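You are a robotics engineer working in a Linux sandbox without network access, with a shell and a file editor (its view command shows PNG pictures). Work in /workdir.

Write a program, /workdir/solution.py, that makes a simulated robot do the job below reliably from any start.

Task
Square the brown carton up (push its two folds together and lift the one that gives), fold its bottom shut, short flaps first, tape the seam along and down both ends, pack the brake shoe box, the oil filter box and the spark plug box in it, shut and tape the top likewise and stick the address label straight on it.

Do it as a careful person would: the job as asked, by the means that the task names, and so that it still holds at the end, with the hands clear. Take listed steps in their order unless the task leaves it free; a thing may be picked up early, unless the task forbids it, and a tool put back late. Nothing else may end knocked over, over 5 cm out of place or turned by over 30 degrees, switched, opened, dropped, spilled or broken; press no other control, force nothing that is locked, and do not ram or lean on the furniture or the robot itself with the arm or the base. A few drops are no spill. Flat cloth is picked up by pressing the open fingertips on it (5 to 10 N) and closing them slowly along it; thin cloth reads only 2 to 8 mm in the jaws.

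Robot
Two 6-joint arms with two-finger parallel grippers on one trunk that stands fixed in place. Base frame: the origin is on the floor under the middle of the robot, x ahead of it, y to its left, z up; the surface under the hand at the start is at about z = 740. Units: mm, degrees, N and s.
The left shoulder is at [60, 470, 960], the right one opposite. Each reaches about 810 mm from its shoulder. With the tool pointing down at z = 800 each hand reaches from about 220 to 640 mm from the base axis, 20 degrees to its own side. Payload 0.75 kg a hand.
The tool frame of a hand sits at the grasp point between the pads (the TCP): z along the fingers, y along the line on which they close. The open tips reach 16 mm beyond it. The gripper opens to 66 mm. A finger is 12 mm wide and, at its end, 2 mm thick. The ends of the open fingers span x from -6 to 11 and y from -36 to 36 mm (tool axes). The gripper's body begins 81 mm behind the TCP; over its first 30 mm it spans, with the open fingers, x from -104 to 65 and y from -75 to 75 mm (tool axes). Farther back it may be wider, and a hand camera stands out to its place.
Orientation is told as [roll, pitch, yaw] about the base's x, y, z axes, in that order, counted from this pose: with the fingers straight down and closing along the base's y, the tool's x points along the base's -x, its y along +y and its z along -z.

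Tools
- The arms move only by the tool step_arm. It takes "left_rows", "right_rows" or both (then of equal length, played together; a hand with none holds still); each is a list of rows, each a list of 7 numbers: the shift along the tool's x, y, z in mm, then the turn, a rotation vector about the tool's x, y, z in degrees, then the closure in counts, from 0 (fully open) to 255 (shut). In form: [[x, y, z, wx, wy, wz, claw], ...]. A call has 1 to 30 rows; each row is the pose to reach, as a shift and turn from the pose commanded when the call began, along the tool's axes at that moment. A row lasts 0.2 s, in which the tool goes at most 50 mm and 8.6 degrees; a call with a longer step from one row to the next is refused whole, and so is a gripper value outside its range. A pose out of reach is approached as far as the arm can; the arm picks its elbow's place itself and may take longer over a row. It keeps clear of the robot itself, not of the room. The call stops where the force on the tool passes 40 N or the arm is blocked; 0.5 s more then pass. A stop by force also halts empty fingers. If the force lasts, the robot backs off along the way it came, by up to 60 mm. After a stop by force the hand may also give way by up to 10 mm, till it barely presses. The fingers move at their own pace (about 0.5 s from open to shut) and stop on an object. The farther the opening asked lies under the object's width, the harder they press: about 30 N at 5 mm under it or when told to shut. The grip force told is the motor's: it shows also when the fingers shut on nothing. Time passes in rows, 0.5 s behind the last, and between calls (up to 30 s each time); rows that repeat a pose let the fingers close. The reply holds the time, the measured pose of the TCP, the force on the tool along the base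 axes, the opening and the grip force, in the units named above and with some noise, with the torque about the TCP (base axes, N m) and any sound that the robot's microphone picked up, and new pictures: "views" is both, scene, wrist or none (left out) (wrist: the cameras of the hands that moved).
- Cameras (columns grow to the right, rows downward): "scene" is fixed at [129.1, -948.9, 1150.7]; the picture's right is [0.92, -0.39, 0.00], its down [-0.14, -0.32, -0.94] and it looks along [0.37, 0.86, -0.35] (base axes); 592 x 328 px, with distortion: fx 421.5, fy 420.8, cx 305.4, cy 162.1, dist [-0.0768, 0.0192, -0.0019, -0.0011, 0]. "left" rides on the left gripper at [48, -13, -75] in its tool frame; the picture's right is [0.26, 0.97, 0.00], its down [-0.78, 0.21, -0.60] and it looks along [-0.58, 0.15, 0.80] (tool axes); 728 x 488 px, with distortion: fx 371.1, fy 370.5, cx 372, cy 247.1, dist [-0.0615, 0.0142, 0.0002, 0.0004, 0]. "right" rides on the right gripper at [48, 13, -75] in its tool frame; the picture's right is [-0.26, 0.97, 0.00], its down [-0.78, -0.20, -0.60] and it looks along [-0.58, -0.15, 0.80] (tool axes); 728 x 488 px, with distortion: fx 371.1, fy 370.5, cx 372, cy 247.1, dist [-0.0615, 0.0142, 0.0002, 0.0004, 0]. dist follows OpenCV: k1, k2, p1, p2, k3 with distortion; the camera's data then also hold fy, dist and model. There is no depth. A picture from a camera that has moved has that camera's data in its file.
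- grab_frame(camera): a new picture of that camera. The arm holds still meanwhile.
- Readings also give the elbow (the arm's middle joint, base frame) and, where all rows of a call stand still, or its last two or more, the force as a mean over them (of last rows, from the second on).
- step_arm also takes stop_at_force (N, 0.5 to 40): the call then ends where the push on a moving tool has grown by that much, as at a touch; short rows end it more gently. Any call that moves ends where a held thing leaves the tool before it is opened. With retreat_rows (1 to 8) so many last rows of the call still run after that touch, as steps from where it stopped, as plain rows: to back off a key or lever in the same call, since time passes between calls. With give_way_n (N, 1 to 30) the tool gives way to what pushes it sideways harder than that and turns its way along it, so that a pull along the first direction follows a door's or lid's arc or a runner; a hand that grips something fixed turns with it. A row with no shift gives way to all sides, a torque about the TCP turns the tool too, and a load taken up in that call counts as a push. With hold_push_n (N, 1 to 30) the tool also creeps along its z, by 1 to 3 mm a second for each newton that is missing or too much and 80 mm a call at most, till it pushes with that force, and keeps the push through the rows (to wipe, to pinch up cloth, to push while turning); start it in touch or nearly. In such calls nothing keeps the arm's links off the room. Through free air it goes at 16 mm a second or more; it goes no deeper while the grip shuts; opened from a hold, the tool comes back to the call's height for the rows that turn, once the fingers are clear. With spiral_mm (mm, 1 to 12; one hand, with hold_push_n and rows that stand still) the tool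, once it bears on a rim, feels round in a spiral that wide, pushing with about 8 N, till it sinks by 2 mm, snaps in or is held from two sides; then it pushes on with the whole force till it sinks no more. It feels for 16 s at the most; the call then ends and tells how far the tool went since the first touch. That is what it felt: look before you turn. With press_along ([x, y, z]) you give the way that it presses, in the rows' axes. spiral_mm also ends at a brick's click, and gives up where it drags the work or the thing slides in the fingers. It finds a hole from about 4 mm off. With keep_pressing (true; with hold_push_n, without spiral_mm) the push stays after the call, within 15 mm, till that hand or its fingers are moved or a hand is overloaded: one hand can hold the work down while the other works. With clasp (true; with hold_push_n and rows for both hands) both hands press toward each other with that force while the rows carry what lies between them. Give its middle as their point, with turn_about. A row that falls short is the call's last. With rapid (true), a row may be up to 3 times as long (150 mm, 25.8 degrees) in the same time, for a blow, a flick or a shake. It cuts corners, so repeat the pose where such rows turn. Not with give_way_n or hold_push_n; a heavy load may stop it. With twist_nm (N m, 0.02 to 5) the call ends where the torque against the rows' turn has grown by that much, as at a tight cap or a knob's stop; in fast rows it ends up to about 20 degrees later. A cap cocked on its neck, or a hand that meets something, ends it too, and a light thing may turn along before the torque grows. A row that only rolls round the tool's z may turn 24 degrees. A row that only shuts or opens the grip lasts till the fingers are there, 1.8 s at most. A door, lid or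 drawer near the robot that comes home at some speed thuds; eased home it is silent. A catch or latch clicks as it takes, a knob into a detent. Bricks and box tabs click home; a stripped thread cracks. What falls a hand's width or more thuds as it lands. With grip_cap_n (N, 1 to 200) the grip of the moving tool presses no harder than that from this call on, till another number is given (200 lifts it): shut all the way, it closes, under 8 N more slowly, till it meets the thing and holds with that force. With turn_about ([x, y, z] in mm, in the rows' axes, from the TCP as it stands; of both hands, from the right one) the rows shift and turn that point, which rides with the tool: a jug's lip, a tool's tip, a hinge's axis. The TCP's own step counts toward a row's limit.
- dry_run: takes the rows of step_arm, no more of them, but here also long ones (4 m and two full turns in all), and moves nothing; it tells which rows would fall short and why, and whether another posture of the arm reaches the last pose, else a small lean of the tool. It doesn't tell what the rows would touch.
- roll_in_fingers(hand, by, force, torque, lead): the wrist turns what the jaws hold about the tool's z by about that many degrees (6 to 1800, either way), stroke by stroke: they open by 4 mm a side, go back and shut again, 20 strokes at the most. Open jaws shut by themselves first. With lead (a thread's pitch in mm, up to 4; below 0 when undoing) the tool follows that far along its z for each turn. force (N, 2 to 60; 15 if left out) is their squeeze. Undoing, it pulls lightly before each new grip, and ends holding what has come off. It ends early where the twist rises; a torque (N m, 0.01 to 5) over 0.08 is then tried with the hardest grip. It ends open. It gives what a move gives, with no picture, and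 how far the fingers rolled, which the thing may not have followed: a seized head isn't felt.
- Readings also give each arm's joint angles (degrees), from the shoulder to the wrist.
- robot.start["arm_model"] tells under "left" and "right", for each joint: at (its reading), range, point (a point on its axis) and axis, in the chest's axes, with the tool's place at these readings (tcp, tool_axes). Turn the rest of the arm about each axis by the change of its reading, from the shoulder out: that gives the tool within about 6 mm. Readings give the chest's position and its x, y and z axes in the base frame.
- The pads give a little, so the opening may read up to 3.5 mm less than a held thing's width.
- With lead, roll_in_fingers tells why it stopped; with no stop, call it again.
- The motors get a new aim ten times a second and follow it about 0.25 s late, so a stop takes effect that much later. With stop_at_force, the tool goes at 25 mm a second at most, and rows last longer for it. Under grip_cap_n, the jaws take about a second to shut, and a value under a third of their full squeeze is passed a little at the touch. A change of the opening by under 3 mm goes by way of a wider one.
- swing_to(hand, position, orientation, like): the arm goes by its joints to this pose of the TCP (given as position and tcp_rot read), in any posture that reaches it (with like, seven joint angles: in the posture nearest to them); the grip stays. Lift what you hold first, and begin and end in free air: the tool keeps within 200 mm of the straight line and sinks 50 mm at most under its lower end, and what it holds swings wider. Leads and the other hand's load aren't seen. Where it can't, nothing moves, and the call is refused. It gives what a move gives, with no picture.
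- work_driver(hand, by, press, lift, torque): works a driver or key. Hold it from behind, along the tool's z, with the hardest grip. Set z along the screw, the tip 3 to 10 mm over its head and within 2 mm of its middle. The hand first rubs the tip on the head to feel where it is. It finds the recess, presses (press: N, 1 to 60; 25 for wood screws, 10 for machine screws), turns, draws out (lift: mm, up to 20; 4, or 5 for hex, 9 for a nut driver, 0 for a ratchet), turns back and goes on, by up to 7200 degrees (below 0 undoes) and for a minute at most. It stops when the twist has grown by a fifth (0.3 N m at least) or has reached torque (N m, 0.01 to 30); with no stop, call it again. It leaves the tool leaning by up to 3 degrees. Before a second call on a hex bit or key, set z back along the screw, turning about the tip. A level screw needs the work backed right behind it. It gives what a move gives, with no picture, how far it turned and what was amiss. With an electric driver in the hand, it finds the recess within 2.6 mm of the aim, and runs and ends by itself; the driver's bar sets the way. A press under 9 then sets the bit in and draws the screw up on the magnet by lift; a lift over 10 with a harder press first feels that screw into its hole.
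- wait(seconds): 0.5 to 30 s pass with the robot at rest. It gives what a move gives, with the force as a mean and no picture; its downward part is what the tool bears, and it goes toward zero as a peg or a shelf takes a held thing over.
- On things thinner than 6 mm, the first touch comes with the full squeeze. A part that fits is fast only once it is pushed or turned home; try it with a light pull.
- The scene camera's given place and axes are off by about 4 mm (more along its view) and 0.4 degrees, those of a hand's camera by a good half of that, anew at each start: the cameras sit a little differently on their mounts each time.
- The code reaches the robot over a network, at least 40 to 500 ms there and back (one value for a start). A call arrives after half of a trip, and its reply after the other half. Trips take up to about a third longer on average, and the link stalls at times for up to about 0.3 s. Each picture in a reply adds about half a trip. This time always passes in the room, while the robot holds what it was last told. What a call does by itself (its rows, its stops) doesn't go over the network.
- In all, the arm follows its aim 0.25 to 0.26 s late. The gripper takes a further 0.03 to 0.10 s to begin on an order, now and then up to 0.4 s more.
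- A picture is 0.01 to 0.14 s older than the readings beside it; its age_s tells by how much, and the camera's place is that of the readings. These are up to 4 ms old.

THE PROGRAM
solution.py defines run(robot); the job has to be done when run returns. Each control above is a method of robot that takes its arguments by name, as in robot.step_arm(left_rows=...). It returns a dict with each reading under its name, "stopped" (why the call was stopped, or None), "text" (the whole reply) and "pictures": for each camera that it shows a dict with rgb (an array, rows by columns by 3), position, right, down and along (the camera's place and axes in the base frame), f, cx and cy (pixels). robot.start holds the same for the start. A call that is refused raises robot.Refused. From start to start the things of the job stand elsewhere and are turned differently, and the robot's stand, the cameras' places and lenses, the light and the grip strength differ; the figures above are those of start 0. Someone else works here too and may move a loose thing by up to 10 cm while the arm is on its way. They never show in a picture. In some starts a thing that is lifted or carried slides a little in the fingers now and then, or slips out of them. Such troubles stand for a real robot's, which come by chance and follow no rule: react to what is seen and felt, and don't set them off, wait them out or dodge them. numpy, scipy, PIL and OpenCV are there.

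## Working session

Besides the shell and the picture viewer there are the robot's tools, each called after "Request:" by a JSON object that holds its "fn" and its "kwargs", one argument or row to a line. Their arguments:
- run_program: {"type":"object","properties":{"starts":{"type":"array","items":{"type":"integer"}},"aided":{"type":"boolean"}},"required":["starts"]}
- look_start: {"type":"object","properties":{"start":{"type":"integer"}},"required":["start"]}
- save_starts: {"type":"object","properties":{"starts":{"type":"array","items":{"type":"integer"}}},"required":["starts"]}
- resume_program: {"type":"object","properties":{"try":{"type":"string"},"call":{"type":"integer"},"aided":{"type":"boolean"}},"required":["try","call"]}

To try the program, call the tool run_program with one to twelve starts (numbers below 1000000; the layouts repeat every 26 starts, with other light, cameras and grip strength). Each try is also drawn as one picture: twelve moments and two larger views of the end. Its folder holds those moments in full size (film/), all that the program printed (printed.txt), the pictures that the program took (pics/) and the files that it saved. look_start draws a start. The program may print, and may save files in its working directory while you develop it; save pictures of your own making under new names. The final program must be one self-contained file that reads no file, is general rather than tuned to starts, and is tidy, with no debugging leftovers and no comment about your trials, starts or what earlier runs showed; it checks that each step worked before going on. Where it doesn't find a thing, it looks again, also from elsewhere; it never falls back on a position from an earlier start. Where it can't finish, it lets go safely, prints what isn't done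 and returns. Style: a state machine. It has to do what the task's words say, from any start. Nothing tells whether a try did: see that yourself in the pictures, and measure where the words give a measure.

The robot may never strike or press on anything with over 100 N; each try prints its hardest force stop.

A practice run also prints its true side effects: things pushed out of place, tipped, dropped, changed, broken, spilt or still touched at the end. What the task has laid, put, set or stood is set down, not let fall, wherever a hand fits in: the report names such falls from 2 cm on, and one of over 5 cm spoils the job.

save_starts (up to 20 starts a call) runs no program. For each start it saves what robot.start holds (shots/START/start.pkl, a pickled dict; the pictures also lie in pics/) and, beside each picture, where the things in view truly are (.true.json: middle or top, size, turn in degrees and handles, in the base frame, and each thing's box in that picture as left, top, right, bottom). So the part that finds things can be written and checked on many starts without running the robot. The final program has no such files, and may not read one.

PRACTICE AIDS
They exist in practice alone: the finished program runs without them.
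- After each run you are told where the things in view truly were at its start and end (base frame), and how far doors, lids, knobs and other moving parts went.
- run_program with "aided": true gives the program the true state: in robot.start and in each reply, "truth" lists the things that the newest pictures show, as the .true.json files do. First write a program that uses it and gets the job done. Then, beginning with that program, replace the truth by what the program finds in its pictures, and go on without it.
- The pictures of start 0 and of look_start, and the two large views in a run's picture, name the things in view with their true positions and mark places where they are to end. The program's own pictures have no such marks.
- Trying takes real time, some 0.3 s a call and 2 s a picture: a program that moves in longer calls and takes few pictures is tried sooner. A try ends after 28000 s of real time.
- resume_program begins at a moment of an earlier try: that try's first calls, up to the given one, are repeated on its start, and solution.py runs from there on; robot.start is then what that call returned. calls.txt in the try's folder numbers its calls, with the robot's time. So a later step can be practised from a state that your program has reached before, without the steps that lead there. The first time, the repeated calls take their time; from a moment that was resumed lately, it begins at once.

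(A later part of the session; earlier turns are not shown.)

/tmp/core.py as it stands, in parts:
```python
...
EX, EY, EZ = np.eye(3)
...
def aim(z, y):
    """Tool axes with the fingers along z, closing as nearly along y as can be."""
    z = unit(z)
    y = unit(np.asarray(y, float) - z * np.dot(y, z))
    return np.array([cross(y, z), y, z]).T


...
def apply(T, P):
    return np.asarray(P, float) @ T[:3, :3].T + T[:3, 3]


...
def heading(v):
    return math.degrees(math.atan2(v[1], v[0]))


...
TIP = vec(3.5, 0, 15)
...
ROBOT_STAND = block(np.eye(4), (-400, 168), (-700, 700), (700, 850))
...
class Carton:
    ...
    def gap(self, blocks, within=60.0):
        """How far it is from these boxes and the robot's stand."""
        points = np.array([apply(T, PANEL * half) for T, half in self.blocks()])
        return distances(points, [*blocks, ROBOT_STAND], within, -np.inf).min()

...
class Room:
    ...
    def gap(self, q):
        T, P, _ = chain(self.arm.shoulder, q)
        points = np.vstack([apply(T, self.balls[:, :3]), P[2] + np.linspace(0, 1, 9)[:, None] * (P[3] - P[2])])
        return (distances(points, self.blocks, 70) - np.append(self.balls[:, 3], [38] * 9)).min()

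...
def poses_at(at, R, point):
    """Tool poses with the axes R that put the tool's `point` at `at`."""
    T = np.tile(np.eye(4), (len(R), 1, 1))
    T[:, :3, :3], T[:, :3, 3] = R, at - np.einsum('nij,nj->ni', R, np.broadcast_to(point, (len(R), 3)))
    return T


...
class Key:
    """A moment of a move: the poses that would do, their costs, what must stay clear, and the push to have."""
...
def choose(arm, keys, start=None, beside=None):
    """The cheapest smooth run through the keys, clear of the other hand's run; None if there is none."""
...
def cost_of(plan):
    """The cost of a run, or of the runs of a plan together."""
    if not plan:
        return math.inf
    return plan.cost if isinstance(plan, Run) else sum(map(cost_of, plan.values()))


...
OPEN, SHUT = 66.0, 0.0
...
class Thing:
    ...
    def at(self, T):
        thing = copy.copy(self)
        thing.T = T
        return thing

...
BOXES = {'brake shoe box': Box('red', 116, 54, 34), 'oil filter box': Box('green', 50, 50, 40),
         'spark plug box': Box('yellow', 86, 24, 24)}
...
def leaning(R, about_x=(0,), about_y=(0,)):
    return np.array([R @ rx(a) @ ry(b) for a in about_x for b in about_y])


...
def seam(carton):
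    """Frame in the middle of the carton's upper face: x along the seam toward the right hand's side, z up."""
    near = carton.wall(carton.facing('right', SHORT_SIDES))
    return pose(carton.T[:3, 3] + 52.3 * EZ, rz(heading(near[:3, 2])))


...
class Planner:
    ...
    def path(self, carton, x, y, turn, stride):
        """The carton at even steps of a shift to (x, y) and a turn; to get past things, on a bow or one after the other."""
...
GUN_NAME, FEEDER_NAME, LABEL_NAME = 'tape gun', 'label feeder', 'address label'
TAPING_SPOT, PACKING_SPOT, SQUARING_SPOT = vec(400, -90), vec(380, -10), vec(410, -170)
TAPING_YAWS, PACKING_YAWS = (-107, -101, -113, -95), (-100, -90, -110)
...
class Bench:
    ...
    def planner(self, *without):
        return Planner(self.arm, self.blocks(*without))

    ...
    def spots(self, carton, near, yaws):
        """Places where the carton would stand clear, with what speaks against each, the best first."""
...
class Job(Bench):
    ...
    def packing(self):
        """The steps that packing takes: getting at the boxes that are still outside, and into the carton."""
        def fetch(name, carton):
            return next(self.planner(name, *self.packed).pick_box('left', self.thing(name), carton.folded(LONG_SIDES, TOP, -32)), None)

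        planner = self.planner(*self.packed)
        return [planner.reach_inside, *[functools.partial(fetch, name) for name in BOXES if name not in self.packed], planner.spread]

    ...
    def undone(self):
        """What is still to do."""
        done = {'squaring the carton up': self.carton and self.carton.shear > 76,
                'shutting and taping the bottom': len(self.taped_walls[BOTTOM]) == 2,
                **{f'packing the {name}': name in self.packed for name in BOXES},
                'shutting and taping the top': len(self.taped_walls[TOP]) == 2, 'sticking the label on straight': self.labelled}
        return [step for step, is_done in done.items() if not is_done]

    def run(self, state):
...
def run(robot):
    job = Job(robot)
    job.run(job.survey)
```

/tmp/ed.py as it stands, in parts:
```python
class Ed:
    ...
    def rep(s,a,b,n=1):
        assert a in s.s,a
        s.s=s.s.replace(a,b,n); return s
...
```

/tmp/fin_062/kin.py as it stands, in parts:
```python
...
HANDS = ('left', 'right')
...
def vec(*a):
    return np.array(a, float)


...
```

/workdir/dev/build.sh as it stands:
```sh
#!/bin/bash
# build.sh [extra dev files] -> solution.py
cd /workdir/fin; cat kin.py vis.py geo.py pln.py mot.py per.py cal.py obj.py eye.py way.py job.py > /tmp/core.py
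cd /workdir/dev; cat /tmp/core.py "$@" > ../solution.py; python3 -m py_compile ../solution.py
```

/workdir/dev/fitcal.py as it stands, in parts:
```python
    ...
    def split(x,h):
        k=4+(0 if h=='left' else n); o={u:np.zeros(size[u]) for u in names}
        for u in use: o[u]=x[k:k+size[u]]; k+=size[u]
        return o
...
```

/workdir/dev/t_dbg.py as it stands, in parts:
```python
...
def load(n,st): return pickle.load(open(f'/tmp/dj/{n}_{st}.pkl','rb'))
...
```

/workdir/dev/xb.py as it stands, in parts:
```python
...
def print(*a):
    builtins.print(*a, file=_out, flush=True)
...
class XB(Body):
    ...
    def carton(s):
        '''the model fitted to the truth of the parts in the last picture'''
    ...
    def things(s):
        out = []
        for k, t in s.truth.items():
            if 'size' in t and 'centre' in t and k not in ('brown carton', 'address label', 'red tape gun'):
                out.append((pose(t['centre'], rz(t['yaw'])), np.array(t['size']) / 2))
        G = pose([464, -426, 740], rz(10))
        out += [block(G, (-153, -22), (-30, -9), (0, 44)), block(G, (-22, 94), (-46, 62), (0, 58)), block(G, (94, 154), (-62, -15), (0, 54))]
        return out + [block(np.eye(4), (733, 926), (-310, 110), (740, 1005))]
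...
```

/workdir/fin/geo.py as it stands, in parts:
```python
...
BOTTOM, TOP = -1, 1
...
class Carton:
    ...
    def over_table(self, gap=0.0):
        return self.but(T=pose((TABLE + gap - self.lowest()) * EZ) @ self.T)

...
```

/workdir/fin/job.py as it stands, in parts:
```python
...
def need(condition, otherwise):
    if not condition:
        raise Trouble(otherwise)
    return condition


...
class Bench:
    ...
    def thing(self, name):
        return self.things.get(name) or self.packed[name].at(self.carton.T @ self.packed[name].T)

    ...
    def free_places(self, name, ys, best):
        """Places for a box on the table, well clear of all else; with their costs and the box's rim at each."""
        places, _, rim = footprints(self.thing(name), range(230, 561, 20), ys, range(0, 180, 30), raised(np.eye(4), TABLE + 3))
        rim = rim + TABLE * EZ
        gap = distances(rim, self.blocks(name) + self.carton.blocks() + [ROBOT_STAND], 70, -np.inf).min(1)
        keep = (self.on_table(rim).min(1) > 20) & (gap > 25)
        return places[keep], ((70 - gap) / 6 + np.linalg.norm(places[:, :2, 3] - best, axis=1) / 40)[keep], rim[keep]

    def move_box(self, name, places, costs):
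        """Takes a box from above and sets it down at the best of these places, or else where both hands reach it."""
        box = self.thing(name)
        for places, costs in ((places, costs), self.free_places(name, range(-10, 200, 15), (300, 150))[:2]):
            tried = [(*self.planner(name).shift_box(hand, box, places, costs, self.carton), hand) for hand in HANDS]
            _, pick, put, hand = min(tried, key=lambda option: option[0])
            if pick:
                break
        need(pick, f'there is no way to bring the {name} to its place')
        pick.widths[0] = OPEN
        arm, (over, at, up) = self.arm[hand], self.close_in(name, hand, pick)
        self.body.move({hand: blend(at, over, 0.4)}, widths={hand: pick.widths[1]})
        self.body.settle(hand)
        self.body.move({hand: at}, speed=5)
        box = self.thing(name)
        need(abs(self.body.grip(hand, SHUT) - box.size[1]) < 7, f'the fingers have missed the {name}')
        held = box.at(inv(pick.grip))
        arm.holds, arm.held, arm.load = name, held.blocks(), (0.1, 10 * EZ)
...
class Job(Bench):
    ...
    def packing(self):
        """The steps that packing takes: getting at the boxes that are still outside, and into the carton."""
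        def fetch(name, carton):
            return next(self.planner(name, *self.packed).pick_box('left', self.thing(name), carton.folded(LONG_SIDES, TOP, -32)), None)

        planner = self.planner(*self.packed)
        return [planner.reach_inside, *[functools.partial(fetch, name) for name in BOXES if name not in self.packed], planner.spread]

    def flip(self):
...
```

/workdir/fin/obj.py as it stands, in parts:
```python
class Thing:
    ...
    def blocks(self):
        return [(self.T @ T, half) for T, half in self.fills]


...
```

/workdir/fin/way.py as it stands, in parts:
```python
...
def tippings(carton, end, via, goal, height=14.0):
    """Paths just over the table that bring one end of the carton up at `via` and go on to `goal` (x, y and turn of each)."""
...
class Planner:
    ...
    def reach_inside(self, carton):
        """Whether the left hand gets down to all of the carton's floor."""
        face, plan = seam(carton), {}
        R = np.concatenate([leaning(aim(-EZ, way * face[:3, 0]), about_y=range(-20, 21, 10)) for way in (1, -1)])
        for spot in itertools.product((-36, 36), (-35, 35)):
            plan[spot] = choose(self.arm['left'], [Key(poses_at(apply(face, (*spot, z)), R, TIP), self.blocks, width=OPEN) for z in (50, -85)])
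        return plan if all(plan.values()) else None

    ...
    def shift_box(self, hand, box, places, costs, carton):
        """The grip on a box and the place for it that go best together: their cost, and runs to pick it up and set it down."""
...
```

```bash
cd /workdir/dev; cat > t_tmp.py <<'E'
exec(open('/workdir/dev/dck.py').read().split("if __name__")[0])
for seed in (147,121,153):
    J=pickle.load(open(f'/tmp/dj/{seed}_fail.pkl','rb'))
    for a in J.arm.values(): a.whim=0
    print(seed,'carton',J.carton.T[:3,3].round(),J.carton.yaw,{n:(t.T[:2,3].round(),round(heading(t.T[:3,0]))) for n,t in J.things.items()})
    here=(*J.carton.T[:2,3],0)
    turned=next(tippings(J.carton,TOP,here,here))[-1].over_table()
    sp=J.spots(turned,PACKING_SPOT,PACKING_YAWS); print(len(sp))
    steps=J.packing()
    for c,k in sp[:12]+sp[40:150:20]:
        print(round(c,1),k.T[:2,3].round(),round(k.yaw),[round(min(cost_of(s(k)),999)) for s in steps])
E
python3 t_tmp.py 2>&1 | cut -c1-400; sed -n '/def reach_inside/,/def pick_box/p' ../fin/way.py; grep -n "def rise" -A8 ../fin/geo.py
```

```text
147 carton [ 385. -148.  867.] 70.77374604501071 {'label feeder': (array([467.,  68.]), -90), 'address label': (array([467.,  68.]), -90), 'oil filter box': (array([287., 204.]), 67), 'leaflet': (array([ 629., -252.]), 0), 'brake shoe box': (array([370., 330.]), 0), 'spark plug box': (array([510., 270.]), 90), 'tape gun': (array([ 356., -583.]), 12)}
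67
7.0 [ 380. -150.] 80 [999, 2, 2, 7, 3]
7.1 [ 360. -150.] 80 [999, 2, 2, 7, 3]
7.1 [ 400. -150.] 80 [999, 2, 2, 7, 3]
7.3 [ 340. -150.] 80 [999, 2, 2, 7, 3]
7.5 [ 420. -150.] 80 [999, 2, 2, 7, 3]
7.6 [ 320. -150.] 80 [999, 2, 2, 7, 3]
8.3 [ 440. -150.] 80 [999, 2, 2, 7, 4]
8.8 [ 320. -130.] 80 [999, 2, 2, 7, 3]
8.9 [ 340. -130.] 80 [999, 2, 2, 7, 3]
9.0 [ 380. -150.] 70 [999, 2, 2, 7, 4]
9.0 [ 360. -130.] 80 [999, 2, 2, 7, 3]
9.1 [ 360. -150.] 70 [999, 2, 2, 7, 3]
12.3 [ 440. -150.] 70 [999, 2, 2, 7, 4]
14.1 [ 300. -130.] 70 [999, 2, 2, 7, 4]
121 carton [ 376. -153.  867.] 73.87628772471645 {'label feeder': (array([469.,  72.]), -90), 'address label': (array([469.,  72.]), -90), 'oil filter box': (array([289., 208.]), 67), 'leaflet': (array([ 631., -248.]), 0), 'brake shoe box': (array([370., 330.]), 0), 'spark plug box': (array([510., 270.]), 90), 'tape gun': (array([ 364., -584.]), 11)}
71
7.0 [ 380. -150.] 80 [999, 2, 2, 7, 3]
7.1 [ 360. -150.] 80 [999, 2, 2, 7, 3]
7.1 [ 400. -150.] 80 [999, 2, 2, 7, 3]
7.3 [ 340. -150.] 80 [999, 2, 2, 7, 3]
7.3 [ 420. -150.] 80 [999, 2, 2, 7, 3]
7.6 [ 320. -150.] 80 [999, 2, 2, 7, 3]
7.6 [ 440. -150.] 80 [999, 2, 2, 7, 4]
8.0 [ 320. -130.] 80 [999, 2, 2, 7, 3]
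8.0 [ 340. -130.] 80 [999, 2, 2, 7, 3]
8.2 [ 360. -130.] 80 [999, 2, 2, 7, 3]
8.3 [ 460. -150.] 80 [999, 2, 2, 7, 5]
8.5 [ 380. -130.] 80 [999, 2, 2, 7, 3]
11.4 [ 440. -150.] 70 [999, 2, 2, 7, 4]
13.3 [ 380. -110.] 70 [999, 2, 2, 7, 3]
153 carton [ 378. -158.  867.] 74.42684820066171 {'label feeder': (array([517.,  52.]), -90), 'brake shoe box': (array([259., 293.]), 150), 'address label': (array([517.,  52.]), -90), 'leaflet': (array([ 639., -270.]), -2), 'oil filter box': (array([430., 270.]), 150), 'spark plug box': (array([517., 188.]), 67), 'tape gun': (array([ 385., -608.]), -9)}
31
8.6 [ 380. -150.] 80 [999, 13, 1, 7, 3]
9.0 [ 380. -150.] 70 [999, 13, 1, 7, 3]
9.1 [ 400. -150.] 80 [999, 13, 1, 7, 3]
9.7 [ 420. -150.] 80 [999, 13, 1, 7, 3]
10.1 [ 400. -150.] 70 [999, 13, 1, 7, 4]
10.4 [ 440. -150.] 80 [999, 13, 1, 7, 4]
10.7 [ 360. -150.] 80 [999, 13, 1, 7, 3]
11.2 [ 360. -130.] 80 [999, 13, 1, 7, 3]
11.3 [ 460. -150.] 80 [999, 13, 1, 7, 5]
11.4 [ 420. -150.] 70 [999, 13, 1, 7, 4]
11.5 [ 380. -130.] 80 [999, 13, 1, 7, 3]
11.7 [ 360. -130.] 70 [999, 13, 1, 7, 3]
    def reach_inside(self, carton):
        """Whether the left hand gets down to all of the carton's floor."""
        face, plan = seam(carton), {}
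        R = np.concatenate([leaning(aim(-EZ, way * face[:3, 0]), about_y=range(-20, 21, 10)) for way in (1, -1)])
        for spot in itertools.product((-36, 36), (-35, 35)):
            plan[spot] = choose(self.arm['left'], [Key(poses_at(apply(face, (*spot, z)), R, TIP), self.blocks, width=OPEN) for z in (50, -85)])
        return plan if all(plan.values()) else None

    def pick_box(self, hand, box, carton):
123:    def rise(self, T):
124-        """How high a thing at this pose is lifted to be clear."""
125-        return 130 if self.contains(T[:3, 3]) else 70
126-
127-    def gap(self, blocks, within=60.0):
128-        """How far it is from these boxes and the robot's stand."""
129-        points = np.array([apply(T, PANEL * half) for T, half in self.blocks()])
130-        return distances(points, [*blocks, ROBOT_STAND], within, -np.inf).min()
131-
```

```bash
cd /workdir/dev; cat > t_tmp.py <<'E'
exec(open('/workdir/dev/dck.py').read().split("if __name__")[0])
def ri(P,carton,hand,spots,z1=-85):
    face=seam(carton); R = np.concatenate([leaning(aim(-EZ, way * face[:3, 0]), about_y=range(-20, 21, 10)) for way in (1, -1)])
    return ''.join('+' if choose(P.arm[hand], [Key(poses_at(apply(face, (*spot, z)), R, TIP), P.blocks, width=OPEN) for z in (50, z1)]) else '-' for spot in spots)
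for seed in (147,153):
    J=pickle.load(open(f'/tmp/dj/{seed}_fail.pkl','rb'))
    for a in J.arm.values(): a.whim=0
    here=(*J.carton.T[:2,3],0)
    turned=next(tippings(J.carton,TOP,here,here))[-1].over_table()
    sp=J.spots(turned,PACKING_SPOT,PACKING_YAWS); P=J.planner()
    print(seed,[ (T[:3,3].round(),h) for T,h in J.things[FEEDER_NAME].blocks()+J.things[LABEL_NAME].blocks()],ROBOT_STAND[0][:3,3],ROBOT_STAND[1])
    C=list(itertools.product((-36,36),(-35,35))); C2=list(itertools.product((-36,36),(-10,10)))
    for c,k in sorted(sp,key=lambda p:-p[1].T[1,3])[:26]:
        print(round(c,1),k.T[:2,3].round(),round(k.yaw),round(k.gap(J.blocks())),ri(P,k,'left',C),ri(P,k,'left',C2),ri(P,k,'right',C))
E
python3 t_tmp.py 2>&1 | cut -c1-500; grep -n "JUTTING_LABEL\|^FEEDER\|^LABEL" ../fin/obj.py
```

```text
147 [(array([467.,  68., 778.]), array([60. , 60. , 37.5])), (array([391.,  68., 783.]), array([46., 18., 43.]))] [-116.    0.  775.] [284. 700.  75.]
14.2 [300. -90.] 70 12 ++-- ++-- ++++
11.3 [ 300. -110.] 80 20 ++-- ++-- ++++
11.7 [ 320. -110.] 70 25 ++-- ++-- ++++
11.8 [ 340. -110.] 80 13 +--- ++-- ++++
11.9 [ 320. -110.] 80 15 ++-- ++-- ++++
12.0 [ 360. -110.] 80 11 +--- +--- ++++
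12.3 [ 380. -110.] 80 8 +--- +--- ++++
12.3 [ 340. -110.] 70 20 +--- ++-- ++++
13.1 [ 360. -110.] 70 15 +--- ++-- ++++
13.3 [ 300. -110.] 70 20 ++-- ++-- ++++
14.1 [ 380. -110.] 70 9 +--- +--- ++++
14.5 [ 300. -110.] 90 14 ++-- ++-- ++++
14.7 [ 320. -110.] 90 11 +--- ++-- ++++
8.8 [ 320. -130.] 80 34 +--- ---- ++++
8.9 [ 340. -130.] 80 32 +--- ---- ++++
9.0 [ 360. -130.] 80 30 ---- ---- ++++
9.4 [ 380. -130.] 80 28 ---- ---- ++++
9.5 [ 340. -130.] 70 39 +--- +--- ++++
9.6 [ 320. -130.] 70 40 +--- ++-- ++++
9.8 [ 400. -130.] 80 26 ---- ---- ++++
10.4 [ 360. -130.] 70 34 +--- ---- ++++
10.5 [ 420. -130.] 80 24 ---- ---- ++++
10.8 [ 300. -130.] 80 36 +--- +--- ++++
11.3 [ 440. -130.] 80 22 ---- ---- ++++
11.4 [ 380. -130.] 70 28 +--- ---- ++++
12.3 [ 460. -130.] 80 20 ---- ---- ++++
153 [(array([517.,  52., 778.]), array([60. , 60. , 37.5])), (array([441.,  51., 783.]), array([46., 18., 43.]))] [-116.    0.  775.] [284. 700.  75.]
13.5 [ 360. -110.] 70 13 +--- ++-- ++++
11.2 [ 360. -130.] 80 19 ---- ---- ++++
11.5 [ 380. -130.] 80 17 ---- ---- ++++
11.7 [ 360. -130.] 70 32 +--- ---- ++++
11.7 [ 380. -130.] 70 26 +--- ---- ++++
12.0 [ 400. -130.] 80 16 ---- ---- ++++
12.6 [ 420. -130.] 80 13 ---- ---- ++++
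12.9 [ 400. -130.] 70 21 ---- ---- ++++
13.4 [ 360. -130.] 90 18 ---- ---- ++++
13.5 [ 440. -130.] 80 11 ---- ---- ++++
14.1 [ 420. -130.] 70 16 ---- ---- ++++
14.4 [ 460. -130.] 80 9 ---- ---- ++++
15.6 [ 440. -130.] 70 10 ---- ---- ++++
8.6 [ 380. -150.] 80 37 ---- ---- ++++
9.0 [ 380. -150.] 70 46 ---- ---- ++++
9.1 [ 400. -150.] 80 35 ---- ---- ++++
9.7 [ 420. -150.] 80 33 ---- ---- ++++
10.1 [ 400. -150.] 70 40 ---- ---- ++++
10.4 [ 440. -150.] 80 31 ---- ---- ++++
10.7 [ 360. -150.] 80 39 ---- ---- ++++
11.3 [ 460. -150.] 80 29 ---- ---- ++++
11.4 [ 420. -150.] 70 35 ---- ---- ++++
12.7 [ 360. -150.] 90 33 ---- ---- ++++
12.7 [ 360. -150.] 70 51 ---- ---- ++++
12.8 [ 440. -150.] 70 29 ---- ---- ++++
13.1 [ 380. -150.] 90 24 ---- ---- ++++
65:LABEL_LENGTH, LABEL_WIDTH, LABEL = 114.0, 76.0, pose((0, -27, 75), rz(90))
66:FEEDER_BODY = Thing(np.eye(4), solids([part((-59, 59), (-54, 58), (40, 74))], 'dark'), [part((-60, 60), (-60, 60), (0, 75))], 0.3)
67:FEEDER = Thing(np.eye(4), solids([part((-38, 38), (-84, 30), (74.5, 75))], 'paper') + FEEDER_BODY.looks, FEEDER_BODY.fills, 0.3)
68:JUTTING_LABEL = Thing(np.eye(4), [], [part((-46, 46), (-94, -58), (0, 86))])
```

```bash
cd /workdir; ls -d */063* */*/063* 2>/dev/null | head; d=$(ls -d tries/063_start69 2>/dev/null || find . -maxdepth 3 -name "063_start69"); echo $d; grep -v "hold\|span" $d/out.txt | cut -c1-170 | sed -n '1,12p;/== flip/,/== fold_short/p' | head -70
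```

```text
runs/063_start30
runs/063_start33
runs/063_start40
runs/063_start52
runs/063_start53
runs/063_start69
runs/063_start71
runs/063_start75
./runs/063_start69
#0 t0 cpu1 == survey
   (397,-270,-106) back[-0.7  0.4 -0.3] front[ 0.6 -0.2 -0.5] bb 0/0 fb 0 tape [ 363. -577.][-1.3 -0.5 -0.1] label[473.  70.][ 2.  -0.2 -0.3] brake[275.  76.][ 0.3  1.2 -
#31 t78 cpu29 == make_room
  #33 sight brake[276.  77.][ 1.4  2.4 -0.3] 
  #49 sight brake[372. 330.][-0.5  3.   0.2] 
  #51 sight spark[261.  -4.][ 2.1  1.8 -0.6] 
  #63 sight spark[510. 269.][0.7 0.6 0.1] 
#63 t172 cpu32 == square
  #76 fit_carton r0.0 0.89 n343 moved [ 6.5 -1.1] 0 (336,-211,-87) back[ 1.7  0.1 -0.3] lb 0/0 shear 2/2 bb 0/0 fb 0/0
  #89 fit_carton r0.0 0.82 n307 moved [7.1 1.8] -2 (337,-188,-95) back[ 2.4  1.2 -0.3] lb 0/0 bb 0/0 shear 2/2 fb 0/0
  #102 fit_carton r0.0 0.86 n320 moved [ 1.  -0.9] -0 (331,-211,-87) back[ 1.7  2.2 -0.3] bb 0/0 shear 2/2 lb 0/0 fb 0/0
  #115 fit_carton r0.0 0.85 n320 moved [5.5 0.8] -2 (335,-189,-95) back[ 2.2  1.1 -0.3] lb 0/0 bb 0/0 shear 2/2 fb 0/0
```

```bash
cd /workdir; d=runs/063_start69; grep -v " hold \|span" $d/out.txt | cut -c1-190 | awk '/== flip/{p=1} p' | head -60
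```

```text
(no output)
```

```bash
cd /workdir; d=runs/063_start69; grep  "==\|TROUBLE" $d/out.txt | cut -c1-150 | tr '\n' ';' | cut -c1-2500; echo; tail -3 $d/out.txt | cut -c1-200
```

```text
#0 t0 cpu1 == survey;#31 t78 cpu29 == make_room;#63 t172 cpu32 == square;  #115 TROUBLE the arms find no way to do it square:2242>approach:1881>begin:1831>need:1789;#125 t330 cpu74 == square;#182 t496 cpu110 == stand;#194 t547 cpu124 == fold_short;  #210 TROUBLE stopped in row 30 (right hand): the force on the tool passed its limit at 44 N (the readings are from after the stop); the commanded po;#221 t626 cpu146 == fold_short;#235 t669 cpu149 == fold_long;#245 t697 cpu152 == tape;#294 t818 cpu161 == check_tape;#299 t829 cpu162 == turn;#319 t913 cpu177 == turn;#319 t913 cpu177 == tape;#369 t1049 cpu195 == check_tape;#374 t1058 cpu196 == take_label;  #385 TROUBLE the label has stayed on its feeder take_label:2507>need:1789;#394 t1108 cpu204 == take_label;  #414 TROUBLE the label is not to be seen on its feeder take_label:2490>see_label:2487;#426 t1176 cpu207 == take_label;  #442 TROUBLE the label is not to be seen on its feeder take_label:2490>see_label:2487;

  #442 TROUBLE the label is not to be seen on its feeder take_label:2490>see_label:2487
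  #452 fit_carton r0.0 0.73 n431 moved [1.5 1.4] 0 (394,-152,67) back[141.5 -62.6   0.8] front[-137.    66.6    0.8] shear 91/87 lt 90/0 rt 90/1 bt 90/3
#460 t1241 cpu211 END
```

```bash
cd /workdir/dev; cat > t_tmp.py <<'E'
from ed import *
with Ed('way.py') as e:
    e.rep('''    def reach_inside(self, carton):
        """Whether the left hand gets down to all of the carton's floor."""''','''    def reach_inside(self, hands, carton):
        """Whether these hands get down to all of the carton's floor."""''')
    e.rep('''            plan[spot] = choose(self.arm['left'], [Key(poses_at(apply(face, (*spot, z)), R, TIP), self.blocks, width=OPEN) for z in (50, -85)])
''','''            keys = [Key(poses_at(apply(face, (*spot, z)), R, TIP), self.blocks, width=OPEN) for z in (50, -85)]
            plan[spot] = next(filter(None, (choose(self.arm[hand], keys) for hand in hands)), None)
''')
with Ed('job.py') as e:
    e.rep('''        return [planner.reach_inside, *[functools.partial(fetch, name) for name in BOXES if name not in self.packed], planner.spread]
''','''        # The left hand packs alone unless that has led to trouble.
        hands = HANDS if any(self.troubles[state] for state in ('flip', 'spread', 'pack')) else ['left']
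        fetches = [functools.partial(fetch, name) for name in BOXES if name not in self.packed]
        return [functools.partial(planner.reach_inside, hands), *fetches, planner.spread]
''')
    e.rep('''    def move_box(self, name, places, costs):
        """Takes a box from above and sets it down at the best of these places, or else where both hands reach it."""
        box = self.thing(name)
        for places, costs in ((places, costs), self.free_places(name, range(-10, 200, 15), (300, 150))[:2]):
            tried = [(*self.planner(name).shift_box(hand, box, places, costs, self.carton), hand) for hand in HANDS]
            _, pick, put, hand = min(tried, key=lambda option: option[0])
            if pick:
                break
        need(pick, f'there is no way to bring the {name} to its place')
''','''    def shifting(self, name, places, costs):
        """The hand and its runs that bring a box to the best of these places, or else to a halt from which that can be done."""
        planner, box = self.planner(name), self.thing(name)

        def best(box, places, costs):
            tried = [(*planner.shift_box(hand, box, places, costs, self.carton), hand) for hand in HANDS]
            return min(tried, key=lambda option: option[0])

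        def by_way_of(halt, fare):
            onward = best(box.at(halt), places, costs)[0]
            return best(box, halt[None], vec(fare + onward)) if onward < math.inf else NO_SHIFT

        options = [best(box, places, costs)]
        if options[0][0] == math.inf:
            halts, fares, _ = self.free_places(name, range(-60, 200, 20), (270, 30))
            tried = (by_way_of(halts[i], fares[i]) for i in np.argsort(fares)[:240:2])
            options += itertools.islice((option for option in tried if option[0] < math.inf), 8)
        _, pick, put, hand = min(options, key=lambda option: option[0])
        return hand, need(pick, f'there is no way to bring the {name} to its place'), put

    def move_box(self, name, places, costs):
        """Takes a box from above and sets it down at one of these places, or on the way there."""
        hand, pick, put = self.shifting(name, places, costs)
''')
    e.rep("if onward < math.inf else NO_SHIFT","if onward < math.inf else (onward,)")
E
python3 t_tmp.py; grep -n "^def vec" -A3 ../fin/kin.py; ./build.sh wrap.py; cat t_go.py | head -20; cat dck.py | head -30
```

```text
22:def vec(*a):
23-    return np.array(a, float)
24-
25-
# t_go.py state n... : dry run from a pickled state
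exec(open('/workdir/dev/dry2.py').read().split("if __name__")[0])
def load(n,st): return pickle.load(open(f'/tmp/dj/{n}_{st}.pkl','rb'))
def go(n):
    J=load(n,sys.argv[1]); J.line=''; st=getattr(J,sys.argv[1]); t=time.time()
    try:
        while st and st.__name__!=os.environ.get('UNTIL'): st=J.enter(st)
        J.line+=' OK'
    except Exception as e:
        tb=traceback.extract_tb(sys.exc_info()[2]); J.line+=f'\n   FAIL {e!r} '+'>'.join(f'{f.name}:{f.lineno}' for f in tb[2:])
    print(n,J.line.replace(' check_t','').replace(' fold_sh fold_lo tape',' F').replace(' turn tape',''),f'cpu {time.time()-t:.0f}',flush=True)
if __name__=='__main__':
    from multiprocessing import Pool
    with Pool(2) as p: p.map(go,[int(a) for a in sys.argv[2:]],1)
# dry run from a checkpoint of a real run: dck.py RUN n [seed]
exec(open('/workdir/dev/dry3.py').read().split("PATIENCE=4")[0]); PATIENCE=4
import zlib,glob
class Un(pickle.Unpickler):
    def persistent_load(s,p): return None if p=='ROBOT' else globals().get(p,object)
def from_ck(run,n,seed=0):
    f=sorted(glob.glob(f'/workdir/runs/{run}/ck{int(n):03d}_*'),key=os.path.getmtime)[-1]
    K,name,_=Un(io.BytesIO(zlib.decompress(open(f,'rb').read()))).load()
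    R=Fake(0); J=R.job=Noisy(R); J.__dict__.update(K.__dict__); J.body.robot=R; J.n=99; J.seed=999; J.rng=np.random.default_rng(seed); J.line=''; J.when=None; J.hang=75; J.troubles.clear()
    for h,a in J.arm.items(): R.T[h]=a.sent.copy(); R.q[h]=a.q_read.copy(); R.w[h]=a.width; a.whim=0
    if LABEL_NAME in J.things: J.things[LABEL_NAME]=JUTTING_LABEL.at(J.things[LABEL_NAME].T)
    return J,getattr(J,name)
if __name__=='__main__':
    J,st=from_ck(*sys.argv[1:3]); t=time.time()
    if len(sys.argv)>3:
        _e=Noisy.enter
        def enter(s,state):
            if state.__name__==sys.argv[3]: return None
            return _e(s,state)
        Noisy.enter=enter
    J.run(st); print(sys.argv[1],f'cpu {time.time()-t:.0f}',J.line)
```

```bash
cd /workdir/dev; cat > t_res.py <<'E'
# t_res.py state seed... : resume dry runs from their fail pickles
exec(open('/workdir/dev/dck.py').read().split("if __name__")[0])
import re,shutil
def go(seed):
    if not os.path.exists(f'/tmp/dj/{seed}_keep.pkl'): shutil.copy(f'/tmp/dj/{seed}_fail.pkl',f'/tmp/dj/{seed}_keep.pkl')
    J=pickle.load(open(f'/tmp/dj/{seed}_keep.pkl','rb')); J.troubles.clear(); J.line=''; t=time.time()
    with cl.redirect_stdout(io.StringIO()): J.run(getattr(J,sys.argv[1]))
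    print(seed,'OK' if not J.undone() else 'FAILED',f'cpu {time.time()-t:.0f}',J.line.replace(' check_t','').replace(' fold_sh fold_lo tape',' F').replace(' turn tape',''),flush=True)
if __name__=='__main__':
    from multiprocessing import Pool
    with Pool(2) as p: p.map(go,[int(a) for a in sys.argv[2:]],1)
E
time timeout 570 python3 t_res.py flip 147 153 121 2>&1 | cut -c1-700
```

```text
147 OK cpu 140  flip
      !flip: Trouble('there is no place where the arms can work on the carton') flip:689>tip_over:71>tip_over:255>best_spot:185
      flip[to 327,-170,102] spread pack(bl) pack(br)<34,5,90> pack(ol)<39s> pack(or)<-28,0,90> pack(sl) pack(sr)<24,-0,90> pack F turn[slide 400,-170,-107] take_la stick_l press_l finish
153 OK cpu 145  flip
      !flip: Trouble('there is no place where the arms can work on the carton') flip:689>tip_over:71>tip_over:255>best_spot:185
      flip[to 334,-171,92] spread pack(bl) pack(br)<34,5,90> pack(ol)<43s> pack(or)<-28,5,90> pack(sl) pack(sr)<24,0,90> pack F turn[slide 380,-170,-107] take_la stick_l press_l finish
121 OK cpu 143  flip
      !flip: Trouble('there is no place where the arms can work on the carton') flip:689>tip_over:71>tip_over:255>best_spot:185
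      flip[to 329,-168,101] spread pack(bl) pack(br)<34,5,90> pack(ol)<40s> pack(or)<-28,0,90> pack(sl) pack(sr)<24,0,90> pack F turn[slide 400,-150,-107] take_la stick_l press_l finish
real	4m43.383s
user	7m0.229s
sys	0m5.455s
```

```bash
cd /workdir/dev; ./build.sh wrap.py; grep -n "def shifting" ../solution.py; pgrep -fa python | head
```

```text
2059:    def shifting(self, name, places, costs):
```

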